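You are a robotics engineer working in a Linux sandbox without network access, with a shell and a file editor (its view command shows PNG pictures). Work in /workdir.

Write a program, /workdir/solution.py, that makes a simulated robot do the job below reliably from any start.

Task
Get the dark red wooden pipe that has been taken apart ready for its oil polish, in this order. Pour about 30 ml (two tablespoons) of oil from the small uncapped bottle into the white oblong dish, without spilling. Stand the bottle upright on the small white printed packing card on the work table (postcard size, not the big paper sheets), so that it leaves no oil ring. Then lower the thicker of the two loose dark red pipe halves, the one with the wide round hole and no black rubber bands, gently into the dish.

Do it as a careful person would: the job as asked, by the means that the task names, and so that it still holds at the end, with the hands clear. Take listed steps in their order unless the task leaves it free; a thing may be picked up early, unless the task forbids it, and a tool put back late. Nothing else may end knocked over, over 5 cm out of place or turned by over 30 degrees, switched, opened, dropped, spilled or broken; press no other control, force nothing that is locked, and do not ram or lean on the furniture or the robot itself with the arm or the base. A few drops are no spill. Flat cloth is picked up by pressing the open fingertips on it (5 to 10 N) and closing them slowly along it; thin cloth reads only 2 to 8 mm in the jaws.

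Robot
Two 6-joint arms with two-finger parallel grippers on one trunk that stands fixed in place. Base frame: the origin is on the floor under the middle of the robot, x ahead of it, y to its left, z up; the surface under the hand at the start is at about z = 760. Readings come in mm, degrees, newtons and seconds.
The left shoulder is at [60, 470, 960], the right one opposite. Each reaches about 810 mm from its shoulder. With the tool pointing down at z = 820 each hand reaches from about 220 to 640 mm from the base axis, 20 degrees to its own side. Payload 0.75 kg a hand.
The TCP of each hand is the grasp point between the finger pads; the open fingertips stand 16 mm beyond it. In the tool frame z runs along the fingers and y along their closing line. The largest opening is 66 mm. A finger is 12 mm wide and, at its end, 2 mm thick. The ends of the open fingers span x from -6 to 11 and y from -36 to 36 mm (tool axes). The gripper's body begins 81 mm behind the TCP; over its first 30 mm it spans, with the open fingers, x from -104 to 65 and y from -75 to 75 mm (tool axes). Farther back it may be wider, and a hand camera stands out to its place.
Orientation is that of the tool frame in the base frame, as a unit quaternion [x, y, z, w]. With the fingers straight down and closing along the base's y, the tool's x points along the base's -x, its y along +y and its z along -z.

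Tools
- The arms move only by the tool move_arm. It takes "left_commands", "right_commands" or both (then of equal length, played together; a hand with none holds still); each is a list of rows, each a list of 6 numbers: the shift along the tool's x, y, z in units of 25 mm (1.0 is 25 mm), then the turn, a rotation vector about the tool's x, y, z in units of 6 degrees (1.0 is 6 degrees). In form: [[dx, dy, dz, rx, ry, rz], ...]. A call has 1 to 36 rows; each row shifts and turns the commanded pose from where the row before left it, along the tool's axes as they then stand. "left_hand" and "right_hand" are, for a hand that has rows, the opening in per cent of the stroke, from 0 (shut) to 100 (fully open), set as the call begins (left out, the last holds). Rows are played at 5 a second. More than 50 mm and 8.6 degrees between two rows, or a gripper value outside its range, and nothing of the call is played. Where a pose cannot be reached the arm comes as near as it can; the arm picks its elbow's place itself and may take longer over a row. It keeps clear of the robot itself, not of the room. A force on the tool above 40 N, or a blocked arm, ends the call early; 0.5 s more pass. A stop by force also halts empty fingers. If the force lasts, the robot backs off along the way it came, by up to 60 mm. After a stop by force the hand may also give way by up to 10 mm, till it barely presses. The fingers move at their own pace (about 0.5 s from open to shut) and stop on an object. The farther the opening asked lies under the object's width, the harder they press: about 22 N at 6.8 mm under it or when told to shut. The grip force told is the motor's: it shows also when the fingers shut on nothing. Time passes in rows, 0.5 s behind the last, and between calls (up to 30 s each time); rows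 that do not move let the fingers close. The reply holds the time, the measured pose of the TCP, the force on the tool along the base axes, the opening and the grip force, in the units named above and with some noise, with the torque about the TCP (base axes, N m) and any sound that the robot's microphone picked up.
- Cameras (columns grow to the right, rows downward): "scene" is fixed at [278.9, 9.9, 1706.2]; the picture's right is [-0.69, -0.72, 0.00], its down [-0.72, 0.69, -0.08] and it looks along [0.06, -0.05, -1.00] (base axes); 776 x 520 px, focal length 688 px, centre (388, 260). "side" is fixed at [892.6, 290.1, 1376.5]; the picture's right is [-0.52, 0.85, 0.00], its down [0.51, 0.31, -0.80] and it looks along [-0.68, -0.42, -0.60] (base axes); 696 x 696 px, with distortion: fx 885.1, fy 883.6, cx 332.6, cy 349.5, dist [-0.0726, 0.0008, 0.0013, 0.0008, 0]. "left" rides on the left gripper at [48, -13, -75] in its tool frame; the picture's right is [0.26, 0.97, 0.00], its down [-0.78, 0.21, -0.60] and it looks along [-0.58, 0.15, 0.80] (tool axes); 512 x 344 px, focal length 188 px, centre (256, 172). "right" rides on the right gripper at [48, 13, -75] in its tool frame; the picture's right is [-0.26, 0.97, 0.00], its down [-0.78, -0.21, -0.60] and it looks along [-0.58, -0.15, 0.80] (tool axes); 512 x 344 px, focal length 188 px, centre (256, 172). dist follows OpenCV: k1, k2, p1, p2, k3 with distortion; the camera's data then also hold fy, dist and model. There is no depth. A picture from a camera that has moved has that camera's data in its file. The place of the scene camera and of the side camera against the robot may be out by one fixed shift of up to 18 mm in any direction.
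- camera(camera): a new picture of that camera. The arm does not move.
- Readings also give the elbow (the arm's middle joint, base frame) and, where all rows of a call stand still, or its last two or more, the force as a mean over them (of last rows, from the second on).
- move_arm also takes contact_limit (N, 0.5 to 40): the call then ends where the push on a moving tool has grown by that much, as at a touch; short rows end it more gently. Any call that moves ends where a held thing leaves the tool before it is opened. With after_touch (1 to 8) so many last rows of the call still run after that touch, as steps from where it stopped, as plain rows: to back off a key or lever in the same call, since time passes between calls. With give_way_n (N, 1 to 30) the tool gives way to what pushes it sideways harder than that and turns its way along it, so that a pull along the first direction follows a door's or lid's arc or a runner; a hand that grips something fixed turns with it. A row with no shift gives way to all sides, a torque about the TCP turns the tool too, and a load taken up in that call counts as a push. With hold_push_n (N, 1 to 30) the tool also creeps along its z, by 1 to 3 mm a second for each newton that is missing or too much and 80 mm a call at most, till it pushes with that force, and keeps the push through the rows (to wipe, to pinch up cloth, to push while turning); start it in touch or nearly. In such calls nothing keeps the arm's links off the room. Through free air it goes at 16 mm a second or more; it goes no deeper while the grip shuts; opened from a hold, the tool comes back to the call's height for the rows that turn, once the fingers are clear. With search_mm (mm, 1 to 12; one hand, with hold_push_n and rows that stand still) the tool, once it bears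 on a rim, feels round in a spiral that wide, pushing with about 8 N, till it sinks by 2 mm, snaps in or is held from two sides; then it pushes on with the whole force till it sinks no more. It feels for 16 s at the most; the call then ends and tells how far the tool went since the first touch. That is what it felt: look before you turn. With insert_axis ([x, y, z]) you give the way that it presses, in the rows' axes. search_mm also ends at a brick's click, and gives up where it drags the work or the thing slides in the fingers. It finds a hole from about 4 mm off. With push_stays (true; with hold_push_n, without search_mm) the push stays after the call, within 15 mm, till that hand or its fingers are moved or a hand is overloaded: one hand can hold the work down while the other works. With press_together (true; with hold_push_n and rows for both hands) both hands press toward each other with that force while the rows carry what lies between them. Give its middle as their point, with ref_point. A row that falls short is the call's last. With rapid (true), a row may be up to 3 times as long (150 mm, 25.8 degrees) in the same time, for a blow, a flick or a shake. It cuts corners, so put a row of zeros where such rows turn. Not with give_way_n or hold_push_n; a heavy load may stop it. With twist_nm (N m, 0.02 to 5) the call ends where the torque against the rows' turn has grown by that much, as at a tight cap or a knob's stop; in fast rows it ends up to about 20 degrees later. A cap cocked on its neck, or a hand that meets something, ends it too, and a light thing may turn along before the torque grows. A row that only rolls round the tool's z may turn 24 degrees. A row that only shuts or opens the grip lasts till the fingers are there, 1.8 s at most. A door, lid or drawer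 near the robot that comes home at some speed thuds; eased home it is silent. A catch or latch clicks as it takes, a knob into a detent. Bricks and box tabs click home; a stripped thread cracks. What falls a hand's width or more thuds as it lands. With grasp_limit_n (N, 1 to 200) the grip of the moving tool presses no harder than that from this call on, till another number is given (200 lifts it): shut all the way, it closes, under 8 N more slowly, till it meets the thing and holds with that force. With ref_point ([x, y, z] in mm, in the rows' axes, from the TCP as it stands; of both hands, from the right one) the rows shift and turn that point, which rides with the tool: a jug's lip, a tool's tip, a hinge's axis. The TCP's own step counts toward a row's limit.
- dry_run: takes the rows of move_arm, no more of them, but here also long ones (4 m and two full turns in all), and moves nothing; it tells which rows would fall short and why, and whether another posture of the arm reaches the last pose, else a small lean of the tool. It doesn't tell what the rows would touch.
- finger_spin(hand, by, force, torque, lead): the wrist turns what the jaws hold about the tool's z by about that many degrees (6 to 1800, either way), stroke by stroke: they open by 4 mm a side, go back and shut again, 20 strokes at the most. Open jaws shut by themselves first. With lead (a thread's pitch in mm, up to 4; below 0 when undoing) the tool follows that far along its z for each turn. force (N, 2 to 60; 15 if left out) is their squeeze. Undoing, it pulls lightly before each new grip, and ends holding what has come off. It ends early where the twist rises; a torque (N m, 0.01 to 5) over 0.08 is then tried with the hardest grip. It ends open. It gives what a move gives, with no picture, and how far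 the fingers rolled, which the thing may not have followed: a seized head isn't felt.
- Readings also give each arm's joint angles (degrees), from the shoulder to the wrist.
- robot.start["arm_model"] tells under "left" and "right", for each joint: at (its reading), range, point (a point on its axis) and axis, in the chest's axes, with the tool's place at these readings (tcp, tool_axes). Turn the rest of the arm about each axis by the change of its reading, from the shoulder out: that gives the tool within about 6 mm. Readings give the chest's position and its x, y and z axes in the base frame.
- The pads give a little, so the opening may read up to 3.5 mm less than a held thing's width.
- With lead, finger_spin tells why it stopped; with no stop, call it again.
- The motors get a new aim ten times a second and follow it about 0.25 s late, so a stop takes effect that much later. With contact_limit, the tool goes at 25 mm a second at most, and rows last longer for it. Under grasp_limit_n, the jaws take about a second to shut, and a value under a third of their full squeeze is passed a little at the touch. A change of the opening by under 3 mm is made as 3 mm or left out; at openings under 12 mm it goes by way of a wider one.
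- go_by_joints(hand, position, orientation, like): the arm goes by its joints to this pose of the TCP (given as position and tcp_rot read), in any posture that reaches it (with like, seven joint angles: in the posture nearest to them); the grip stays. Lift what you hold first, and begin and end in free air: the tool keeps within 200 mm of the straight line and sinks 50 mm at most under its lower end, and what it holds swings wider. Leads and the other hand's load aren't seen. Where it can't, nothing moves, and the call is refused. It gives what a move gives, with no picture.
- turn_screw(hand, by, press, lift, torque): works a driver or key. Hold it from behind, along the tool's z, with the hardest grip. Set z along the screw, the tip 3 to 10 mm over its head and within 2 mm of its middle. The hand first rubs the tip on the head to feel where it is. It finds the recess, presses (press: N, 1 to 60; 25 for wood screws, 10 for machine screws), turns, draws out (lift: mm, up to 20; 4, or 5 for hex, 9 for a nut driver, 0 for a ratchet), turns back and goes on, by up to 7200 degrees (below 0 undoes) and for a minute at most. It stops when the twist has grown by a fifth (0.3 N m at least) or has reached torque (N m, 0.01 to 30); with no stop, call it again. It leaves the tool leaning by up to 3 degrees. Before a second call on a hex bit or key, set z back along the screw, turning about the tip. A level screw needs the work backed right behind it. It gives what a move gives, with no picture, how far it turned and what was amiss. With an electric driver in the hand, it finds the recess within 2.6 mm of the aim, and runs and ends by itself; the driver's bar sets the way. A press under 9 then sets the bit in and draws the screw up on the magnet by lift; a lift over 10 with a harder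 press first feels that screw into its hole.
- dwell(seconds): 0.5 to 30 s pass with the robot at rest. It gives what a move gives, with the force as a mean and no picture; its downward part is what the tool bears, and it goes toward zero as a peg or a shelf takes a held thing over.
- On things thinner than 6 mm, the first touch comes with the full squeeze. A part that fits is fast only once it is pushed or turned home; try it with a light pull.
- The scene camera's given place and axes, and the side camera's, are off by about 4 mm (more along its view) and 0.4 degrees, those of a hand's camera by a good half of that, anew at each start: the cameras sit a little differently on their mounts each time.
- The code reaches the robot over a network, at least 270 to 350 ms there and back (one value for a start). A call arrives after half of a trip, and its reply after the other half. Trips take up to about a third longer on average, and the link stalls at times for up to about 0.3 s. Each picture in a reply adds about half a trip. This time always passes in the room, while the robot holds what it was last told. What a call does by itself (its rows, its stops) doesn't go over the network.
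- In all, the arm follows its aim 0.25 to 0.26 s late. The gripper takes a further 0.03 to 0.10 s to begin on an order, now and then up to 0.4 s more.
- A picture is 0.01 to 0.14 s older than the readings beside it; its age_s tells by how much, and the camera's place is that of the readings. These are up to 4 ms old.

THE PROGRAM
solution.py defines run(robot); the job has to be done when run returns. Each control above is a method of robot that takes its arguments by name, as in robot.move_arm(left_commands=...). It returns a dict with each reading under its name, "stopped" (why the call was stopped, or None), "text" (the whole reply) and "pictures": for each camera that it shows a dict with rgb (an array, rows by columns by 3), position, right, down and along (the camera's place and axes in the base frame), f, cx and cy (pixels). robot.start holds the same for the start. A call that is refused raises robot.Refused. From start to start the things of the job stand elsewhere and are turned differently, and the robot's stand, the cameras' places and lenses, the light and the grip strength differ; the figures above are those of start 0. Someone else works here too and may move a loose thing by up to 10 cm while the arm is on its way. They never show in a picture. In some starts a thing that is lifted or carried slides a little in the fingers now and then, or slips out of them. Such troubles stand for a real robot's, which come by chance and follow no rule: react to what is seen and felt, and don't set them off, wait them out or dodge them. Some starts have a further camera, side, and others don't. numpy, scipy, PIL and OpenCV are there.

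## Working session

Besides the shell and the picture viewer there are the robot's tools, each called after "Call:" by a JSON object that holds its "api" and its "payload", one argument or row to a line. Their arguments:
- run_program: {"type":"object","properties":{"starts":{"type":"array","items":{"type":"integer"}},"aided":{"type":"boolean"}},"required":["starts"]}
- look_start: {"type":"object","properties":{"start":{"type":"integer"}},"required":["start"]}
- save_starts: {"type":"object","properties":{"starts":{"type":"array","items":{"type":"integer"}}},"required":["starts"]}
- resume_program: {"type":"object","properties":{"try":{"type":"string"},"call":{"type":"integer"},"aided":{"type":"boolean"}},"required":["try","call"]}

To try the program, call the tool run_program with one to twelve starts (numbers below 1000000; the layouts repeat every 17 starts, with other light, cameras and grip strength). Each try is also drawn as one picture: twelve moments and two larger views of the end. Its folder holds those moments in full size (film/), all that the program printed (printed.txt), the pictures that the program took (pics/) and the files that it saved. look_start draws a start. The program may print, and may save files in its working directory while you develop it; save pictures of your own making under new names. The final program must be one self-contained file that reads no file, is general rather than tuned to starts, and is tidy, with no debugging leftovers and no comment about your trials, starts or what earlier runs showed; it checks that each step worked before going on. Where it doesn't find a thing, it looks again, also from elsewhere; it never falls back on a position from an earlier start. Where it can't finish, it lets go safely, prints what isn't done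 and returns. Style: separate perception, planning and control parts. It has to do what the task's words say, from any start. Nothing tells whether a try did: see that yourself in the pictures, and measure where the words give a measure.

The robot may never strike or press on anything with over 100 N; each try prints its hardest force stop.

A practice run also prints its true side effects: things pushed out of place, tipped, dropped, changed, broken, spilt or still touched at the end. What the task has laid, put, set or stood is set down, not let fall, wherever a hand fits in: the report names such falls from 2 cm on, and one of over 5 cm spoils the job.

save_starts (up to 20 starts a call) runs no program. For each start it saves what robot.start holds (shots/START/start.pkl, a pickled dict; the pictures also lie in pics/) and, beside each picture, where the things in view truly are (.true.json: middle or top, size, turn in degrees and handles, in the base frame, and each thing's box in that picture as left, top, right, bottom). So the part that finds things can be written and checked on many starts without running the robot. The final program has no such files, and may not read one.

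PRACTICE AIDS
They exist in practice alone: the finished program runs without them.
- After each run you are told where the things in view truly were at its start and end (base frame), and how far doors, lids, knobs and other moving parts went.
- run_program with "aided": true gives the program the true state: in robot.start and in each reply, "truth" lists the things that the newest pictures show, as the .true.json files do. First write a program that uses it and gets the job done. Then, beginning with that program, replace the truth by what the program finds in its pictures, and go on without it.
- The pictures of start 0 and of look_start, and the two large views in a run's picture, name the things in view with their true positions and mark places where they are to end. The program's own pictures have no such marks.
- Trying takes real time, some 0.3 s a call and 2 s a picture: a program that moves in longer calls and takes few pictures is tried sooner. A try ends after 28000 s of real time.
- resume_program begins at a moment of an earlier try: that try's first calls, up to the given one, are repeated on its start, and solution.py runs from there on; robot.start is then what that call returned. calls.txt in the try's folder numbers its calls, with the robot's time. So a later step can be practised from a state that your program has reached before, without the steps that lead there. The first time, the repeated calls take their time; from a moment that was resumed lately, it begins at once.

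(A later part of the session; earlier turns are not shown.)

```bash
cd /workdir && cat src/b_perception.py | head -480
```

```text
# ======================================================================================
# Perception
# ======================================================================================

# An edge is seen in a colour channel, as a step down towards its outer side or as a line of some
# width; "full" is the contrast that counts as certain. Each part of a shape is checked by itself.
Look = namedtuple("Look", "channel sign width full")
Edge = namedtuple("Edge", "points along outward look part")

RIM_LINE = Look("light", 1, 2.4, 0.03)
CARD_STEP = Look("light", 1, 0, 0.02)
WOOD_STEP = Look("green", -1, 0, 0.25)
RING_LINE = Look("red", -1, 3.2, 0.25)
OIL_STEP = Look("yellowness", 1, 0, 0.25)


def straight_edge(a, b, outward, look, part, spacing):
    count = max(2, int(np.linalg.norm(b - a) / spacing))
    points = a + np.outer((np.arange(count) + 0.5) / count, b - a)
    return Edge(points, np.tile(unit(b - a), (count, 1)), np.tile(unit(outward), (count, 1)), look, part)


def round_edge(centre, radius, angles, look, part):
    outward = np.column_stack([np.cos(angles), np.sin(angles), 0 * angles])
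    return Edge(centre + radius * outward, np.cross(UP, outward), outward, look, part)


def rectangle_edges(eye, half, corner, z, look):
    """The sides of a flat thing, unless the eye looks at it too flatly."""
    edges = []
    for k in range(4 if unit(eye)[2] > 0.35 else 0):
        out, run = half[k % 2], half[1 - k % 2] - corner
        side = Pose(UP * z, yawed(k * np.pi / 2))
        edges.append(straight_edge(*side.apply([[out, -run, 0], [out, run, 0]]), side.R[:, 0], look, k, 5))
    return edges


def dish_edges(eye):
    edges = rectangle_edges(eye, DISH_RIM_HALF, 13, DISH_RIM_Z, RIM_LINE)
    for edge in edges:
        bulge = 1.2 * (1 - np.linspace(-1, 1, len(edge.points)) ** 2)
        edge.points[:] += bulge[:, None] * edge.outward
    return edges


def card_edges(eye):
    return rectangle_edges(eye, CARD_HALF, 1, CARD_Z, CARD_STEP)


def bowl_top(x):
    return (BOWL_TALL + BOWL_LOW) / 2 - (BOWL_TALL - BOWL_LOW) * x / (2 * BOWL_HALF[0])


BOWL_CORNERS = np.array([[sx * BOWL_HALF[0], sy * BOWL_HALF[1], top * bowl_top(sx * BOWL_HALF[0])]
                         for sx in (-1, 1) for sy in (-1, 1) for top in (0, 1)])
BOWL_FACES = [(0, 1, 3, 2), (4, 6, 7, 5), (0, 4, 5, 1), (2, 3, 7, 6), (0, 2, 6, 4), (1, 5, 7, 3)]
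BOWL_NORMALS = [unit(np.cross(BOWL_CORNERS[b] - BOWL_CORNERS[a], BOWL_CORNERS[c] - BOWL_CORNERS[b]))
                for a, b, c, _ in BOWL_FACES]


def bowl_edges(eye):
    """The wedge's outline as seen from the eye, and the rim of its hole."""
    facing = [normal @ unit(eye - BOWL_CORNERS[face[0]]) for face, normal in zip(BOWL_FACES, BOWL_NORMALS)]
    edges = []
    for i, j in itertools.combinations(range(6), 2):
        ends = sorted(set(BOWL_FACES[i]) & set(BOWL_FACES[j]))
        if len(ends) == 2 and facing[i] * facing[j] < 0:
            edges.append(straight_edge(*BOWL_CORNERS[ends], BOWL_NORMALS[i] + BOWL_NORMALS[j], WOOD_STEP, "outline", 3))
    if facing[-1] > 0.4:
        hole = round_edge([HOLE_X, 0, 0], HOLE_RADIUS, np.arange(14) * np.pi / 7, WOOD_STEP, "hole")
        hole.points[:, 2] = bowl_top(hole.points[:, 0])
        edges.append(hole)
    return edges


def bottle_edges(eye):
    """The black ring on the neck and, from the side, the outline of the oil under the label."""
    edges = [round_edge(UP * RING_Z, RING_RADIUS, np.arange(28) * np.pi / 14, RING_LINE, "ring")]
    distance = np.hypot(*eye[:2])
    if distance > max(1.5 * BOTTLE_RADIUS, 0.8 * eye[2]):
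        half = np.arccos(OIL_RADIUS / distance)
        near_side = bearing(eye) + np.linspace(-0.8, 0.8, 12) * half
        foot = round_edge(UP * OIL_BOTTOM_Z, OIL_RADIUS, near_side, OIL_STEP, "oil")
        label = round_edge(UP * LABEL_Z, BOTTLE_RADIUS, near_side, OIL_STEP, "oil")
        edges += [foot._replace(outward=unit(foot.outward - UP)), label._replace(outward=0 * label.outward + UP)]
        for angle in (bearing(eye) - half, bearing(eye) + half):
            out = yawed(angle)[:, 0]
            edges.append(straight_edge(OIL_RADIUS * out + 5 * UP, OIL_RADIUS * out + 17 * UP, out, OIL_STEP, "oil", 2))
    return edges


BOTTLE_CORNERS = np.vstack([round_edge(UP * z, radius, np.arange(12) * np.pi / 6, None, None).points for radius, z in (
    (BOTTLE_RADIUS, 0), (BOTTLE_RADIUS, SHOULDER_Z / 2), (BOTTLE_RADIUS, SHOULDER_Z), (RING_RADIUS, BOTTLE_HEIGHT))])
DISH_BLOCK = block((-DISH_HALF[0], DISH_HALF[0]), (-DISH_HALF[1], DISH_HALF[1]), (0, DISH_CONTENTS_Z))
SHAPES = {"bottle": bottle_edges, "bowl": bowl_edges, "dish": dish_edges, "card": card_edges}
HULLS = {"bowl": BOWL_CORNERS, "bottle": BOTTLE_CORNERS}


class Picture:
    """One picture with its lens, the camera's place as told, and its white-balanced colour channels."""

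    def __init__(self, camera, data):
        self.camera = camera
        self.told = Pose(np.array(data["position"], float), Rotation.from_matrix(
            np.column_stack([data["right"], data["down"], data["along"]])).as_matrix())
        self.focal = np.array([data["f"], data.get("fy", data["f"])], float)
        self.centre = np.array([data["cx"], data["cy"]], float) - 0.5
        self.distortion = data.get("dist")
        rgb = data["rgb"].astype(np.float32)
        grey = rgb.mean(2)
        pale = grey >= np.percentile(grey, 60)
        cast = np.median((rgb[pale] + 1) / (grey[pale, None] + 1), axis=0)
        red, green, blue = np.moveaxis(np.log(rgb / cast + 12), 2, 0)
        self.shape = grey.shape
        self.channels = {"light": np.log(grey + 12), "red": red, "green": green, "redness": red - green,
                         "yellowness": (red + green) / 2 - blue, "peak": rgb.max(2)}

    def project(self, eye, points):
        local = (np.asarray(points, float) - eye.p) @ eye.R
        x, y = np.moveaxis(local[..., :2] / np.maximum(local[..., 2:], 1e-2), -1, 0)
        if self.distortion is not None:
            k1, k2, p1, p2, k3 = self.distortion
            rr = np.minimum(x * x + y * y, 3.0)
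            gain = 1 + rr * (k1 + rr * (k2 + rr * k3))
            x, y = (x * gain + 2 * p1 * x * y + p2 * (rr + 2 * x * x),
                    y * gain + p1 * (rr + 2 * y * y) + 2 * p2 * x * y)
        return np.stack([x, y], -1) * self.focal + self.centre

    def sample(self, image, pixels):
        """The values of a channel (or any image of this size) at the pixels; NaN outside."""
        image = self.channels[image] if isinstance(image, str) else image
        grid = np.clip(pixels, -1e4, 1e4).reshape(len(pixels), -1, 2).astype(np.float32)
        values = cv2.remap(image, grid, None, cv2.INTER_LINEAR, borderMode=cv2.BORDER_CONSTANT, borderValue=np.nan)
        return values.reshape(pixels.shape[:-1])

    def shadow(self, eye, bodies):
        """The mask of the pixels that these convex bodies cover."""
        mask = np.zeros(self.shape, np.uint8)
        for corners in bodies:
            ahead = corners[(corners - eye.p) @ eye.R[:, 2] > 3]
            if len(ahead) > 2:
                hull = cv2.convexHull(np.clip(self.project(eye, ahead), -5000, 5000).astype(np.int32))
                cv2.fillConvexPoly(mask, hull, 1)
        return cv2.dilate(mask, np.ones((7, 7), np.uint8)).astype(np.float32)

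    def edge_peaks(self, eye, edge, reach):
        """Looks across an edge: each point's normal and pixels per mm, and the peaks' strengths and places."""
        pixels = self.project(eye, edge.points)
        along = unit(self.project(eye, edge.points + edge.along) - pixels)
        normals = along[:, ::-1] * [1, -1]
        across = ((self.project(eye, edge.points + edge.outward) - pixels) * normals).sum(1)
        normals = normals * np.where(across < 0, -1, 1)[:, None]
        scale = self.focal[0] / np.maximum((edge.points - eye.p) @ eye.R[:, 2], 20)
        offsets = np.arange(-2 * reach - 20, 2 * reach + 21) / 2
        grid = (pixels[:, None, None] + offsets[:, None, None] * normals[:, None, None]
                + np.array([-1.0, 0.0, 1.0])[:, None] * along[:, None, None])
        profile = edge.look.sign * self.sample(edge.look.channel, grid).mean(2)
        if edge.look.width:
            smooth = ndimage.gaussian_filter1d(profile, 1.2, axis=1, truncate=2.5)
            width = edge.look.width * (scale if edge.look is RING_LINE else np.abs(across))
            gap = np.clip(np.round(2 * width), 3, 16).astype(int)[:, None]
            index = np.arange(len(offsets))
            rises = [smooth - np.take_along_axis(smooth, np.clip(index + way * gap, 0, index[-1]), 1) for way in (-1, 1)]
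            least = np.minimum(*rises)
            response = 0.7 * least + 0.15 * (rises[0] + rises[1]) * (least > 0)
        else:
            response = -4 * ndimage.gaussian_filter1d(profile, 1.8, axis=1, order=1, truncate=3)
        response = np.nan_to_num(response)
        before, here, after = response[:, 19:-21], response[:, 20:-20], response[:, 21:-19]
        strength = np.clip(1.2 * here / edge.look.full - 0.2, 0, 1) * (here >= before) * (here > after)
        fine = np.clip(0.5 * (before - after) / np.minimum(before - 2 * here + after, -1e-9), -1, 1)
        return normals, scale, strength, offsets[20:-20] + fine / 2


# Finding a thing anywhere on the table. Each finder gives candidates (score, x, y, yaw), the best first.

Sighting = namedtuple("Sighting", "score x y yaw")
PLAN_STEP, PLAN_MIDDLE, PLAN_REACH = 2.0, np.array([450.0, 0.0, 0.0]), 440
PLAN_TICKS = np.arange(-PLAN_REACH, PLAN_REACH + 1, PLAN_STEP)
PLAN = np.stack(np.broadcast_arrays(PLAN_TICKS[None], PLAN_TICKS[:, None], 0.0), -1)
WORK_AREA = (np.abs(PLAN[..., 0]) < 230) & (np.abs(PLAN[..., 1]) < 370)


def plan_view(picture, eye, channel, z):
    """The table from above, as far as it lies at this height."""
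    return picture.sample(channel, picture.project(eye, PLAN + PLAN_MIDDLE + UP * z))


def moved(image, x, y):
    """The image whose value at each place is the given one's at an offset in mm from there."""
    return np.roll(image, (-round(y / PLAN_STEP), -round(x / PLAN_STEP)), (0, 1))


def strip_mean(image, length, width, full):
    values = np.clip(np.nan_to_num(image) / full, -1, 1)
    return cv2.blur(values, (round(length / PLAN_STEP) | 1, round(width / PLAN_STEP) | 1))


def dish_score(light):
    """How well a bright rim shows on all sides of each place."""
    ridges = [np.maximum(np.minimum(light - moved(light, *d), light - moved(light, -d[0], -d[1])), 0)
              for d in ((4, 0), (0, 4))]
    ends = strip_mean(cv2.dilate(np.nan_to_num(ridges[0]), np.ones((1, 3))), 1, 76, RIM_LINE.full)
    sides = strip_mean(cv2.dilate(np.nan_to_num(ridges[1]), np.ones((3, 1))), 92, 1, RIM_LINE.full)
    ends, sides = np.sqrt(np.abs(ends)), np.sqrt(np.abs(sides))
    x, y = DISH_RIM_HALF
    return sum(moved(ends, a * x, 0) + moved(sides, 48, a * (y + 1)) + moved(sides, -48, a * (y + 1)) for a in (-1, 1)) / 6


def card_score(light):
    """How well four edges of a paler card show round each place, with a line of print along one of them."""
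    x, y = CARD_HALF
    ends = strip_mean(moved(light, -2, 0) - moved(light, 2, 0), 1, 68, CARD_STEP.full)
    sides = strip_mean(moved(light, 0, -2) - moved(light, 0, 2), 116, 1, CARD_STEP.full)
    edges = [a * moved(ends, a * x, 0) for a in (-1, 1)] + [a * moved(sides, 0, a * y) for a in (-1, 1)]
    ink = strip_mean(np.maximum(np.minimum(moved(light, 0, 8), moved(light, 0, -8)) - light, 0), 24, 5, 0.15)
    line = np.minimum(ink, np.minimum(moved(ink, 24, 0), moved(ink, -24, 0)))
    first, second = moved(line, 0, 27), moved(line, 0, -27)
    clutter = strip_mean(np.abs(moved(light, 4, 4) - moved(light, -4, -4)), 90, 24, 0.4)
    return (np.mean(edges, 0) + np.min(edges, 0) + 2 * np.abs(first - second)) / 4 - clutter


def find_rectangle(picture, eye, z, others, score, least):
    light = np.where(picture.shadow(eye, others) > 0, np.nan, picture.channels["light"])
    light = cv2.GaussianBlur(plan_view(picture, eye, light, z), (3, 3), 0.5)
    middle, found = (len(light) - 1) / 2, []
    for degrees in np.arange(0, 180, 2.5):
        warp = cv2.getRotationMatrix2D((middle, middle), degrees, 1)
        scores = score(cv2.warpAffine(light, warp, light.shape, borderValue=np.nan))
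        scores *= cv2.warpAffine(WORK_AREA.astype(np.uint8), warp, light.shape)
        best = np.unravel_index(scores.argmax(), scores.shape)
        found.append(Sighting(scores[best], *(yawed(degrees * DEG) @ PLAN[best] + PLAN_MIDDLE)[:2], degrees * DEG))
    return [max(found)] if max(found).score > least else []


def edge_contrast(picture, eye, edge, spots):
    """For the edge laid at each of the spots, how clearly its points show."""
    def at(offset):
        pixels = picture.project(eye, spots[:, None] + edge.points + offset * edge.outward)
        return edge.look.sign * picture.sample(edge.look.channel, pixels)

    contrast = at(0) - np.maximum(at(-3.5), at(3.5)) if edge.look.width else at(-1.8) - at(1.8)
    return np.clip(np.nan_to_num(contrast) / (1.5 * edge.look.full), 0, 1)


def find_by_edges(picture, eye, table, name, likely, yaws, parts, least):
    """Tries the shape's parts at every place whose colour makes it likely."""
    labels, count = ndimage.label(likely & WORK_AREA)
    found = []
    for label in range(1, count + 1):
        spots, tries = PLAN[labels == label][:30000] + PLAN_MIDDLE + UP * table, []
        for yaw in yaws:
            frame, shown = Pose(spots.mean(0), yawed(yaw)), {part: [] for part in parts}
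            for edge in SHAPES[name](frame.inverse().apply(eye.p)):
                if edge.part in parts:
                    turned = edge._replace(points=edge.points @ frame.R.T, outward=edge.outward @ frame.R.T)
                    shown[edge.part].append(edge_contrast(picture, eye, turned, spots))
            if all(shown.values()):
                scores = np.prod([np.hstack(values).mean(1) for values in shown.values()], 0) ** (1 / len(parts))
                tries.append(Sighting(scores.max(), *spots[scores.argmax(), :2], yaw))
        found += [max(tries)] if tries and max(tries).score > least else []
    return sorted(found, reverse=True)


def find(name, picture, eye, table, others):
    """The sightings of the named thing; the others are convex bodies that are known to be something else."""
    if name == "dish":
        return find_rectangle(picture, eye, table + DISH_RIM_Z, others, dish_score, 0.77)
    if name == "card":
        return find_rectangle(picture, eye, table + CARD_Z, others, card_score, 0.6)
    redness, yellowness = (plan_view(picture, eye, channel, table + 28) for channel in ("redness", "yellowness"))
    if name == "bowl":
        wood = ((redness > 0.2) & (redness > 0.6 * yellowness)).astype(np.float32)
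        likely = cv2.blur(wood, (13, 13)) > 0.5
        return find_by_edges(picture, eye, table, name, likely, np.arange(36) * 10 * DEG, ("outline", "hole"), 0.65)
    amber = ((yellowness > 0.45) & (redness < 0.6 * yellowness)).astype(np.float32)
    return find_by_edges(picture, eye, table, name, cv2.blur(amber, (25, 25)) > 0.03, [0.0], ("ring",), 0.5)


def best_shift(strength, slopes, reach):
    """The whitened change of state that puts the most edge points on peaks, by an annealed random search."""
    random = np.random.default_rng(0)
    left, sizes, right = np.linalg.svd(slopes, full_matrices=False)
    spreads = sizes / np.sqrt(len(slopes))
    keep = spreads > 0.1
    if not keep.any():
        return np.zeros(slopes.shape[1])
    basis, spreads = (left * sizes)[:, keep], spreads[keep]
    tolerance = max(2.0, 0.5 * spreads[0])
    tries = np.vstack([0 * spreads, 1.2 * random.standard_normal((6000, keep.sum()))])
    for _ in range(7):
        steps = np.arange(-int(2 * tolerance), int(2 * tolerance) + 1) / (2 * tolerance)
        reward = ndimage.grey_dilation(strength, structure=-steps[None] ** 2, mode="constant")
        reward = np.pad(reward, ((0, 0), (1, 1))).astype(np.float32)
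        index = np.clip(np.rint(2 * (tries @ basis.T + reach)).astype(int) + 1, 0, reward.shape[1] - 1)
        scores = reward[np.arange(len(slopes)), index].sum(1) - 0.5 * (tries ** 2).sum(1)
        best = tries[np.argsort(-scores)[:100]]
        tolerance = max(1.5, 0.65 * tolerance)
        jitter = random.standard_normal((2500, keep.sum())) * np.minimum(0.5, 0.5 * tolerance / spreads)
        tries = np.vstack([best, np.repeat(best, 25, axis=0) + jitter])
    return best[0] @ right[keep]


def verdict(name, hits):
    """True: the thing is where it is thought to be. False: it is not. None: too little of it is in view."""
    shares = {part: np.mean(values) for part, values in hits.items() if len(values) >= 8}
    if name in ("dish", "card"):
        ways = [[shares[part] for part in shares if part % 2 == way] for way in (0, 1)]
        if all(way and max(way) > 0.5 for way in ways):
            return True
        missed = sum(len(hits[part]) for part in shares if shares[part] < 0.3)
        return False if missed >= 22 and any(way and max(way) < 0.3 for way in ways) else None
    if sum(len(hits[part]) for part in shares) < 14:
        return None
    return bool(max(shares.values()) > 0.55)


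class World:
    """A Kalman filter over the things' places and the errors of the joints' readings and of the cameras."""

    JOINT_ERRORS = np.array([0.9, 1.4, 2.0, 2.8, 2.8, 2.4]) * DEG
    JOINT_PLAY = np.array([0.06, 0.1, 0.1, 0.18, 0.18, 0.22]) * DEG
    SLIDE = np.array([6.0, 1.0, 6.0, 2 * DEG, 7 * DEG, 2 * DEG])

    def __init__(self, start, chains):
        self.chains = chains
        spreads = {"table": [2.0], "scene": [10.0] * 3 + [0.4 * DEG] * 3}
        for hand in HANDS:
            spreads[hand] = self.JOINT_ERRORS
            spreads[hand + " mount"] = [2.0, 2.0, 3.5] + [0.25 * DEG] * 3
        for name in SHAPES:
            spreads[name] = [1.0] * 3
            spreads[name + " in hand"] = [1.0] * 6
        ends = np.cumsum([len(s) for s in spreads.values()])
        self.slot = {key: np.arange(end - len(s), end) for (key, s), end in zip(spreads.items(), ends)}
        self.x = np.zeros(ends[-1])
        self.cov = np.diag(np.concatenate(list(spreads.values())) ** 2)
        self.floors = {}           # of each thing that is known to stand somewhere, its height over the table
        self.held = {}             # of each thing in a hand, that hand and the thing's pose in it when taken
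        self.reading = start
        self.mounts = {hand: read_pose(start, hand).inverse() @ Picture(hand, start["pictures"][hand]).told
                       for hand in HANDS}
        for hand in HANDS:
            slopes = self._slopes(lambda x: self.tool(hand, x).p, self.x, [hand])
            self.cov = np.linalg.inv(np.linalg.inv(self.cov) + slopes.T @ slopes / 7.0 ** 2)

    @property
    def table(self):
        return TABLE_Z + self.x[self.slot["table"]][0]

    def knows(self, name):
        return name in self.floors or name in self.held

    def load(self, hand):
        return next((name for name, (holder, _) in self.held.items() if holder == hand), None)

    def opening(self, hand):
        return self.reading[hand + "_grip_width"]

    def joint_errors(self, hand):
        return self.x[self.slot[hand]]

    def joints(self, hand):
        return self.chains[hand].read(self.reading) + self.joint_errors(hand)

    def tool(self, hand, x=None, read=None):
        """Where the tool, or a pose that is read as riding on it, truly is."""
        x, chain = self.x if x is None else x, self.chains[hand]
        q = chain.read(self.reading)
        return chain.pose(q + x[self.slot[hand]]) @ chain.pose(q).inverse() @ (read or read_pose(self.reading, hand))

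    def eye(self, picture, x=None):
        """Where the camera truly was."""
        x, camera = self.x if x is None else x, picture.camera
        if camera not in HANDS:
            return picture.told @ small_move(x[self.slot[camera]])
        return self.tool(camera, x, picture.told) @ small_move(x[self.slot[camera + " mount"]])

    def in_hand(self, name, x=None):
        hand, taken = self.held[name]
        slide = (self.x if x is None else x)[self.slot[name + " in hand"]]
        return small_move(slide) @ taken

    def pose(self, name, x=None):
        x = self.x if x is None else x
        if name in self.held:
            return self.tool(self.held[name][0], x) @ self.in_hand(name, x)
        px, py, yaw = x[self.slot[name]]
        return Pose(np.array([px, py, TABLE_Z + x[self.slot["table"]][0] + self.floors[name]]), yawed(yaw))

    def _reset(self, key, values, spreads):
        slot = self.slot[key]
        self.x[slot] = values
        self.cov[slot, :] = self.cov[:, slot] = 0
        self._loosen(key, spreads)

    def _loosen(self, key, spreads):
        self.cov[self.slot[key], self.slot[key]] += np.square(spreads)

    def forget(self, name):
        self.held.pop(name, None)
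        self.floors.pop(name, None)

    def place(self, name, x, y, yaw, floor, spread):
        self.forget(name)
        self.floors[name] = floor
        self._reset(name, [x, y, yaw], [spread, spread, 6 * DEG])

    def take(self, name, hand):
        taken = self.tool(hand).inverse() @ self.pose(name)
        self.forget(name)
        self.held[name] = (hand, taken)
        self._reset(name + " in hand", 0, [1.5, 2.5, 1.5, DEG, DEG, 2 * DEG])

    def release(self, name, floor):
        pose = self.pose(name)
        self.place(name, *pose.p[:2], bearing(pose.R[:, 0]), floor, 4.0)

    def _slopes(self, function, x, keys):
        value = function(x)
        slopes = np.zeros((len(value), len(x)))
        for i in np.concatenate([self.slot[key] for key in set(keys)]):
            step = np.zeros(len(x))
            step[i] = 1e-4
            slopes[:, i] = (function(x + step) - value) / 1e-4
        return slopes

    def bodies(self, hand, q):
        """The arm at these joints, with its load, as convex bodies."""
        tool = self.chains[hand].pose(q)
        load = [self.in_hand(name).apply(HULLS[name]) for name in [self.load(hand)] if name]
        return [tool.apply(body) for body in fingers(self.opening(hand)) + PALM + load] + self.chains[hand].limbs(q)

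    def screens(self, camera, name, x=None):
        """The convex bodies that may hide the named thing from the camera."""
        bodies = [PLATFORM] if camera not in HANDS else []
        for hand in HANDS:
            own = hand == camera
            tool = self.tool(hand, x)
            bodies += [tool.apply(body) for body in fingers(self.opening(hand)) + ([] if own else PALM)]
            bodies += [] if own else self.chains[hand].limbs(self.joints(hand))
        if name != "bottle":
            bodies += [self.pose(other, x).apply(HULLS[other]) for other in HULLS if other != name and self.knows(other)]
        return bodies

    def _survey(self, picture, names, x, reach, root):
        """The visible edge points of the things at state x, the peaks near them, and their slopes."""
        eye, found = self.eye(picture, x), []
        for name in names:
            pose, hidden = self.pose(name, x), picture.shadow(eye, self.screens(picture.camera, name, x))
            for edge in SHAPES[name](pose.inverse().apply(eye.p)):
                visible = picture.sample(hidden, picture.project(eye, pose.apply(edge.points))) < 0.5
                if visible.any():
                    found.append((name, edge._replace(points=edge.points[visible], along=edge.along[visible],
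                                                      outward=edge.outward[visible])))
        if not found:
            return None

        def pixels_at(state):
            poses, camera = {name: self.pose(name, state) for name in names}, self.eye(picture, state)
            return picture.project(camera, np.vstack([poses[name].apply(edge.points) for name, edge in found])).ravel()

        keys = ["table", picture.camera] + [picture.camera + " mount"] * (picture.camera in HANDS)
        for name in names:
            keys += [name + " in hand", self.held[name][0]] if name in self.held else [name]
        slopes = (self._slopes(pixels_at, x, keys) @ root).reshape(-1, 2, len(x))
        if reach is None:
            reach = int(np.clip(3 * np.percentile(np.linalg.norm(slopes, axis=2), 90), 5, 60))
        peaks = []
        for name, edge in found:
            pose = self.pose(name, x)
            peaks.append(picture.edge_peaks(eye, edge._replace(
                points=pose.apply(edge.points), along=edge.along @ pose.R.T, outward=edge.outward @ pose.R.T), reach))
        normals, scale, strength, places = (np.concatenate(column) for column in zip(*peaks))
        parts = [(name, edge.part) for name, edge in found for _ in edge.points]
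        return np.einsum("ij,ijk->ik", normals, slopes), np.maximum(1, 0.7 * scale), strength, places, parts, reach

    def _fit(self, picture, names, search):
```

```bash
cd /workdir && sed -n 480,600p src/b_perception.py; cat src/c_planning.py
```

```text
    def _fit(self, picture, names, search):
        """The state that fits the picture best, its covariance, and for each thing the edge points it explains."""
        root = np.linalg.cholesky(self.cov)
        z, hits = np.zeros(len(self.x)), {name: {} for name in names}
        for reach in ([None, 6, 4, 3] if search else [5, 4, 3]):
            survey = self._survey(picture, names, self.x + root @ z, reach, root)
            if survey is None:
                return self.x, self.cov, hits
            slopes, noise, strength, places, parts, used = survey
            if reach is None:
                z = best_shift(strength, slopes, used)
                continue
            slopes, places = slopes / noise[:, None], places / noise[:, None]
            rows, change = np.arange(len(slopes)), np.zeros(len(z))
            for _ in range(4):
                misses = places - (slopes @ change)[:, None]
                nearest = (strength / (1 + (misses / (0.3 * reach)) ** 2)).argmax(1)
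                miss = misses[rows, nearest]
                weights = strength[rows, nearest] / (1 + (miss / (0.4 * reach)) ** 2) ** 2
                information = slopes.T @ (slopes * weights[:, None]) + np.eye(len(z))
                change += np.linalg.solve(information, slopes.T @ (weights * miss) - z - change)
            z = z + change
        for (name, part), hit in zip(parts, (strength[rows, nearest] > 0.25) & (np.abs(miss) < 1.3)):
            hits[name].setdefault(part, []).append(hit)
        return self.x + root @ z, root @ np.linalg.inv(information) @ root.T, hits

    def observe(self, picture, names, search=True):
        """Takes in a picture of the named things, and gives the verdict on each."""
        if picture.camera in HANDS and any(name not in self.held for name in names):
            self._loosen(picture.camera, self.JOINT_PLAY)
        verdicts = {}
        while names:
            x, cov, hits = self._fit(picture, names, search)
            verdicts.update({name: verdict(name, hits[name]) for name in names})
            if all(verdicts[name] is not False for name in names):
                if any(verdicts[name] for name in names):
                    self.x, self.cov = x, (cov + cov.T) / 2
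                break
            names = [name for name in names if verdicts[name] is not False]
        return verdicts

    def follow(self, picture, name):
        """Looks for a held thing where it was in the hand, then where it may have slid to."""
        cov = self.cov.copy()
        for slide in (0, 1, 2):
            self._loosen(name + " in hand", slide * self.SLIDE)
            if self.observe(picture, [name])[name]:
                return True
        self.cov = cov
        return False

    def discover(self, picture, name, yaw_near=None):
        """Searches the whole picture for a thing, and places it if its edges fit."""
        others = self.screens(picture.camera, name) + [self.pose("dish").apply(DISH_BLOCK) for _ in {"dish"} & set(self.floors)]
        for sighting in find(name, picture, self.eye(picture), self.table, others):
            flip = name == "dish" and yaw_near is not None and np.cos(sighting.yaw - yaw_near) < 0
            self.place(name, sighting.x, sighting.y, sighting.yaw + np.pi * flip, 0.0, 40.0)
            if self.observe(picture, [name], search=False)[name]:
                return True
        self.forget(name)
        return False


class DishFloor:
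    """The dish's floor as a grid in the dish's frame: what lies on it, and how far the oil has spread."""

    STEP, PAD = 2.0, 30.0

    def __init__(self, world, picture):
        self.world = world
        xs, ys = (np.arange(-half - self.PAD + 1, half + self.PAD, self.STEP) for half in DISH_FLOOR_HALF)
        self.cells = np.stack(np.broadcast_arrays(xs[None], ys[:, None], DISH_FLOOR_Z), -1)
        self.floor = (np.abs(self.cells[..., :2]) < DISH_FLOOR_HALF).all(-1)
        pixels = picture.project(world.eye(picture), world.pose("dish").apply(self.cells))
        light, redness, yellowness = (np.nan_to_num(values - np.nanmedian(values[self.floor]), nan=-1) for values in (
            picture.sample(channel, pixels) for channel in ("light", "redness", "yellowness")))
        odd = (np.hypot(redness, yellowness) > 0.16) | (light < -0.6)
        self.taken = ndimage.binary_dilation(ndimage.binary_opening(odd, np.ones((3, 3))))
        self.room = ndimage.distance_transform_edt(self.floor & ~self.taken) * self.STEP
        self.dry = {}

    def lookup(self, grid, points):
        index = np.rint((points[..., :2] - self.cells[0, 0, :2]) / self.STEP).astype(int)
        return grid[np.clip(index[..., 1], 0, grid.shape[0] - 1), np.clip(index[..., 0], 0, grid.shape[1] - 1)]

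    def in_view(self, picture, eye, screens):
        """The cells of the bare floor that the eye sees past the screens, the rim and the things in the dish."""
        dish = self.world.pose("dish")
        rays = dish.inverse().apply(eye.p) - self.cells
        rays /= rays[..., 2:]
        seen = self.floor & (np.abs(self.cells + (DISH_RIM_Z - DISH_FLOOR_Z) * rays)[..., :2] < DISH_RIM_HALF).all(-1)
        for height in (0, 7, 14, 21):
            seen &= ~self.lookup(self.taken, self.cells + height * rays)
        return seen & (picture.sample(picture.shadow(eye, screens), picture.project(eye, dish.apply(self.cells))) < 0.5)

    def tints(self, picture):
        """How yellow each cell is; NaN where it is hidden, very dark or in a glare."""
        eye = self.world.eye(picture)
        seen = self.in_view(picture, eye, self.world.screens(picture.camera, "dish"))
        pixels = picture.project(eye, self.world.pose("dish").apply(self.cells))
        light, tint = picture.sample("light", pixels), picture.sample("yellowness", pixels)
        if seen.any():
            seen &= (light > np.percentile(light[seen], 80) - 0.6) & (picture.sample("peak", pixels) < 250)
        return np.where(seen, tint, np.nan)

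    def note_dry(self, picture):
        tints = self.tints(picture)
        if np.isfinite(tints).sum() > 200:
            self.dry[picture.camera] = np.nanmedian(tints)

    def oil(self, pictures, source):
        """The least and the most ml that the pictures allow, for a round puddle about the source."""
        votes = np.zeros(self.floor.shape)
        for picture in pictures:
            tints = self.tints(picture) - self.dry.get(picture.camera, np.nan)
            votes += np.nan_to_num(np.clip((tints - 0.1) / 0.06, -1, 1))
        order = np.argsort(np.linalg.norm(self.cells[self.floor][:, :2] - source[:2], axis=1))
        fit = np.concatenate([[0], np.cumsum(votes[self.floor][order])])
        counts = np.flatnonzero(fit > fit.max() - 4)
        return counts[[0, -1]] * self.STEP ** 2 * PUDDLE_DEPTH / 1000


# ======================================================================================
# Planning
# ======================================================================================

Grip = namedtuple("Grip", "hand tool opening")          # the tool's pose in the thing's frame
Pour = namedtuple("Pour", "spot side pitch height")     # the spot is in the dish's frame

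BOTTLE_GRIP_Z, BOWL_GRIP = 58.0, np.array([-8.0, 0.0, 24.0])
BOWL_OPENING = 50.0
STANDOFF = 100.0           # how far before a grip the straight approach begins
CARRY_HEIGHT = 50.0        # of a load's underside over the table
CARRY_TILT, FIRST_TILT, LAST_TILT = 40 * DEG, 68 * DEG, 100 * DEG


@lru_cache(maxsize=None)
def gripper_points(opening):
    """Points strewn over the gripper, in the tool's frame."""
    points = []
    for corners in fingers(opening) + PALM:
        counts = [int(np.linalg.norm(corners[k] - corners[0]) / 22) + 2 for k in (4, 2, 1)]
        grid = np.stack(np.meshgrid(*[np.linspace(0, 1, count) for count in counts])).reshape(3, -1)
        points.append(np.column_stack([ndimage.map_coordinates(corners[:, k].reshape(2, 2, 2), grid, order=1)
                                       for k in range(3)]))
    return np.vstack(points)


def block_distance(points, corners):
    """From each point to an upright block."""
    low, high = corners.min(0), corners.max(0)
    beyond = np.maximum(low - points, points - high)
    return np.linalg.norm(np.maximum(beyond, 0), axis=1) + np.minimum(beyond.max(1), 0)


def pointing(heading, pitch, roll):
    """The tool's orientation, with its fingers pitched down from the level heading."""
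    return yawed(heading) @ turn([0, np.pi / 2 + pitch, 0]) @ yawed(roll)


def backed_off(tool, distance):
    return tool.shifted(distance * (0.2 * UP - tool.R[:, 2]))


class Planner:
    """Chooses poses and paths, as true joint angles, for the world as it is known."""

    SOLIDS = {"dish": DISH_BLOCK,
              "bowl": block((-BOWL_HALF[0], BOWL_HALF[0]), (-BOWL_PINS_HALF, BOWL_PINS_HALF), (0, BOWL_TALL))}

    def __init__(self, world):
        self.world = world
        self.chains = world.chains

    def arm_points(self, hand, q, opening=None):
        """Points on the arm, and how far the arm reaches round each."""
        tool, joints, _ = self.chains[hand].links(q)
        gripper = tool.apply(gripper_points(round(opening or self.world.opening(hand))))
        limbs = np.vstack([np.linspace(joints[2], joints[4], 8), np.linspace(joints[1], joints[2], 8)[3:]])
        return np.vstack([gripper, limbs]), np.concatenate([np.zeros(len(gripper)), np.full(len(limbs), 50.0)])

    def clearance(self, hand, q, ignore=(), opening=None):
        """The least gap between the arm with its load and everything else; "load" and things may be ignored."""
        world, load = self.world, self.world.load(hand)
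        points, radii = self.arm_points(hand, q, opening)
        if load and "load" not in ignore:
            carried = (self.chains[hand].pose(q) @ world.in_hand(load)).apply(HULLS[load])
            points, radii = np.vstack([points, carried]), np.concatenate([radii, np.zeros(len(carried))])
        gaps = [points[:, 2] - world.table, block_distance(points, PLATFORM)]
        for name in set(world.floors) - set(ignore) - {"card"}:
            local = world.pose(name).inverse().apply(points)
            if name == "bottle":
                local[:, 0], local[:, 1] = np.hypot(local[:, 0], local[:, 1]), 0
            gaps.append(block_distance(local, self.SOLIDS.get(name, BOTTLE_CORNERS)))
        if "arm" not in ignore:
            other = HANDS[1 - HANDS.index(hand)]
            gaps.append(self.arm_gaps(points, other, world.joints(other)))
        return (np.min(gaps, 0) - radii).min()

    def arm_gaps(self, points, hand, q):
        others, radii = self.arm_points(hand, q)
        distances, nearest = cKDTree(others).query(points)
        return distances - radii[nearest] - 15

    def in_plane(self, hand, rider, target, pitch, roll):
        """The tool's pose in the arm's own upright plane that brings a point of the tool's frame to the target."""
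        offset = pointing(0, pitch, roll) @ rider
        reach = target - self.chains[hand].shoulder
        heading = bearing(reach) - np.arcsin(np.clip(offset[1] / np.hypot(*reach[:2]), -1, 1))
        return Pose(target - yawed(heading) @ offset, pointing(heading, pitch, roll))

    def route(self, hand, goal):
        """Joint angles to pass through on the way to the goal, over things if they are in the way."""
        chain, start = self.chains[hand], self.world.joints(hand)
        needed = min(25, self.clearance(hand, start) - 3, self.clearance(hand, goal) - 3)
        ends = [[[]] + [[raised] for raised in (chain.solve(chain.pose(q).shifted(h * UP)) for h in (40, 100, 170))
                        if raised is not None] for q in (start, goal)]
        for i, j in sorted(np.ndindex(*map(len, ends)), key=sum):
            way = [start] + ends[0][i] + ends[1][j] + [goal]
            if all(self.clearance(hand, q) >= needed for a, b in zip(way, way[1:])
                   for q in np.linspace(a, b, int(np.abs(b - a).max() / (4 * DEG)) + 2)[1:]):
                return way[1:]
        raise Setback(f"there is no free way for the {hand} arm")

    def reach(self, hand, tool):
        q = self.chains[hand].solve(tool)
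        if q is None:
            raise Setback(f"the {hand} arm cannot reach far enough")
        return q

    def gap_at(self, hand, tools, **options):
        """The least clearance at these poses of the tool; far below zero if one is out of reach."""
        least = np.inf
        for tool in tools:
            q = self.chains[hand].solve(tool)
            if q is None:
                return -1e3
            least = min(least, self.clearance(hand, q, **options))
        return least

    def rest(self, hand):
        """The tool's pose out of the way of the work and of the scene camera."""
        place = np.array([340.0, 0.85 * self.chains[hand].shoulder[1], self.world.table + 300])
        if self.world.load(hand) == "bottle":
            return self.bottle_at(place - 160 * UP)
        return self.in_plane(hand, np.zeros(3), place, 90 * DEG, 0)

    def view(self, hand, target, distance, pitch, roll):
        """The tool's pose that shows the target to the hand's camera, clear of the fingers."""
        return self.in_plane(hand, self.world.mounts[hand].apply(distance * unit([0, -0.42, 1])), target, pitch, roll)

    def views(self, hand, target):
        """Some different views of the target, with a wide berth round the arm."""
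        for pitch, roll in ((85, 30), (60, -30), (70, 0), (50, 25)):
            for distance in (310, 370, 430):
                tool = self.view(hand, target, distance, pitch * DEG, roll * DEG)
                if self.gap_at(hand, [tool]) > 55:
                    yield tool
                    break

    def search_views(self, hand):
        """Views from high up that together cover the work area."""
        side = np.sign(self.chains[hand].shoulder[1])
        for (x, y), pitch in itertools.product(((420, 60), (370, 220), (480, -110)), (80, 62)):
            tool = self.view(hand, np.array([x, side * y, self.world.table]), 380, pitch * DEG, 0)
            if self.gap_at(hand, [tool]) > 90:
                yield tool

    def nearest_hands(self, place):
        return sorted(HANDS, key=lambda hand: np.linalg.norm(place - self.chains[hand].shoulder))

    def approach_gap(self, name, grip):
        tool = self.world.pose(name) @ grip.tool
        return self.gap_at(grip.hand, [backed_off(tool, d) for d in (0, STANDOFF / 2, STANDOFF)],
                           ignore=(name, "arm"), opening=grip.opening)

    def bottle_grip(self):
        """A grip round the bottle's middle, as level as its surroundings allow."""
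        bottle, options = self.world.pose("bottle"), []
        for rank, hand in enumerate(self.nearest_hands(bottle.p)):
            for pitch, swing in itertools.product((30, 36, 44, 52, 60), (0, -12, 12, -24, 24, -36, 36)):
                tool = bottle.inverse() @ self.in_plane(hand, -3 * UP, bottle.p + BOTTLE_GRIP_Z * UP, pitch * DEG, 0)
                grip = Grip(hand, Pose(np.zeros(3), yawed(swing * DEG)) @ tool, FULL_OPENING)
                cost = pitch + 0.3 * abs(swing) + 30 * rank
                if all(cost < other for other, _ in options):
                    gap = self.approach_gap("bottle", grip)
                    options += [(cost + 2 * max(0, 20 - gap), grip)] if gap > 4 else []
        if not options:
            raise Failure("there is no room to grip the bottle")
        return min(options, key=lambda option: option[0])[1]

    def bottle_at(self, target, rider=0.0, tilt=0.0, side=0, pitch=None):
        """The tool's pose that brings a point on the held bottle's axis to the target, tilted by the wrist's roll."""
        bottle = self.world.in_hand("bottle")
        axis = bottle.R[:, 2]
        level = np.arcsin(-axis[2])
        pitch = level if pitch is None else level + (pitch - level) * min(1, tilt / FIRST_TILT)
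        swing = np.arccos(np.clip((np.cos(tilt) + np.sin(pitch) * axis[2]) / (np.cos(level) * np.cos(pitch)), -1, 1))
        return self.in_plane(self.world.held["bottle"][0], bottle.apply(rider * UP), target, pitch,
                             side * swing - bearing(-axis))

    def holding(self, name, place, height):
        """The tool's pose with the held thing this high over the place."""
        return place.shifted(height * UP) @ self.world.in_hand(name).inverse()

    def bottle_place(self):
        """The held bottle's pose on the middle of the card."""
        return self.bottle_at(self.world.pose("card").p + CARD_Z * UP) @ self.world.in_hand("bottle")

    def pouring(self, pour, tilt):
        """The tool's pose with the bottle's mouth over the spot, and its foot clear of the dish."""
        foot_below_mouth = BOTTLE_HEIGHT * np.cos(tilt) + BOTTLE_RADIUS * np.sin(tilt)
        mouth = self.world.pose("dish").apply(pour.spot)
        mouth[2] = self.world.table + max(pour.height, CARRY_HEIGHT + foot_below_mouth)
        return self.bottle_at(mouth, BOTTLE_HEIGHT, tilt, pour.side, pour.pitch)

    def pour(self, floor, scene, spot=None):
        """Where and how to pour: over bare floor well inside the dish, low, and in the scene camera's view."""
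        hand, options = self.world.held["bottle"][0], []
        chain = self.chains[hand]
        inside = (DISH_FLOOR_HALF - np.abs(floor.cells[..., :2])).min(-1)
        merit = np.minimum(floor.room + 10, inside) - 0.04 * np.linalg.norm(
            self.world.pose("dish").apply(floor.cells) - chain.shoulder, axis=-1)
        ranked = floor.cells.reshape(-1, 3)[np.argsort(-merit.ravel())]
        nearer = [cell for cell in ranked[:1500] if abs(cell[0]) < abs(ranked[0, 0]) - 40 and floor.lookup(floor.room, cell) > 14]
        for place in [spot] if spot is not None else [ranked[0]] + nearer[:1]:
            for side, pitch in itertools.product((-1, 1), (28, 18, 8, 0)):
                for height in range(88, 135, 9):
                    pour = Pour(place, side, pitch * DEG, height)
                    tools = [self.pouring(pour, tilt) for tilt in (LAST_TILT, 85 * DEG, FIRST_TILT, CARRY_TILT)]
                    gap = self.gap_at(hand, tools, ignore=("arm",))
                    if gap > 14:
                        q = chain.solve(tools[1])
                        seen = floor.in_view(scene, self.world.eye(scene), self.world.bodies(hand, q))
                        awkward = max(0, 10 - abs(q[4]) / DEG) + max(0, 45 - q[2] / DEG)
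                        options.append((height + 2 * awkward - 40 * seen[floor.floor].mean(), pour))
                    if gap > 14 or gap < -100:
                        break
            if options:
                return min(options, key=lambda option: option[0])[1]
        raise Failure("there is no way to pour into the dish")

    def watch(self, hand, floor, pour, scene, lens):
        """A view of the dish for the free hand that shows what the pouring arm hides from the scene camera."""
        world, pourer = self.world, self.world.held["bottle"][0]
        postures = [self.reach(pourer, self.pouring(pour, tilt)) for tilt in (85 * DEG, CARRY_TILT, LAST_TILT)]
        screens = world.bodies(pourer, postures[0])
        covered = floor.in_view(scene, world.eye(scene), screens)
        options = []
        for distance, pitch, roll in itertools.product((250, 320, 390), (28, 40, 55, 70), (-45, 0, 45)):
            tool = self.view(hand, world.pose("dish").p, distance, pitch * DEG, roll * DEG)
            q = self.chains[hand].solve(tool)
            if q is None or self.clearance(hand, q, ignore=("arm",)) < 45:
                continue
            if min(self.arm_gaps(self.arm_points(hand, q)[0], pourer, posture).min() for posture in postures) < 45:
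                continue
            own = floor.in_view(lens, tool @ world.mounts[hand], screens + [tool.apply(f) for f in fingers(FULL_OPENING)])
            left = covered & floor.in_view(scene, world.eye(scene), world.bodies(hand, q))
            options.append(((own | left).sum() + 0.5 * own.sum() - distance, tool))
        return max(options, key=lambda option: option[0])[1] if options else None

    def bowl_places(self, floor):
        """Poses for the bowl in the dish's frame with room for the fingers, the roomiest first."""
        outline = np.vstack([self.SOLIDS["bowl"][:4] * scale for scale in (1, 0.5, (0, 1, 0), (1, 0, 0))]
                            + [[BOWL_GRIP[0] + x, side * (BOWL_OPENING / 2 + 3), 0] for x in (-12, 12) for side in (-1, 1)])
        spots, places = floor.cells[floor.room > 12], []
        for yaw in np.arange(24) * 15 * DEG:
            room = floor.lookup(floor.room, spots[:, None] + outline @ yawed(yaw).T).min(1)
            ease = room + 0.02 * floor.lookup(floor.room, spots)
            places += [(room[i], Pose(spots[i], yawed(yaw))) for i in np.argsort(-ease)[:1] if room[i] > 0]
        return sorted(places, key=lambda place: -place[0])

    def bowl_place(self, grip, floor):
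        """The best pose in the dish's frame for a bowl held like this, with its merit; None if there is none."""
        dish, best = self.world.pose("dish"), None
        for room, place in self.bowl_places(floor):
            if best and room < best[0]:
                break
            tool = dish @ place @ grip.tool
            gap = self.gap_at(grip.hand, [tool.shifted(1.3 * CARRY_HEIGHT * UP), backed_off(tool, STANDOFF / 2), tool.shifted(20 * UP)],
                              ignore=("dish", "bowl", "load", "arm"), opening=grip.opening)
            merit = room - max(0, 25 - gap)
            if gap > 8 and (best is None or merit > best[0]):
                best = (merit, place)
        return best

    def bowl_grip(self, floor):
        """A grip across the bowl's tall end, leaning as little as the reach to the dish allows."""
        for hand in self.nearest_hands(self.world.pose("bowl").p):
            options = []
            for lean, flip in itertools.product((0, -12, 12, -24, 24), (0, np.pi)):
                grip = Grip(hand, Pose(BOWL_GRIP, pointing(0, (90 + lean) * DEG, flip)), BOWL_OPENING)
                gap = self.approach_gap("bowl", grip)
                place = self.bowl_place(grip, floor) if gap > -8 else None
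                if place:
                    wrist = self.reach(hand, self.world.pose("bowl") @ grip.tool)[5]
                    options.append((place[0] + min(gap, 5) - 0.2 * abs(lean) - abs(wrist), grip))
            if options:
                return max(options, key=lambda option: option[0])[1]
        raise Failure("there is no way to take the pipe bowl to the dish")
```

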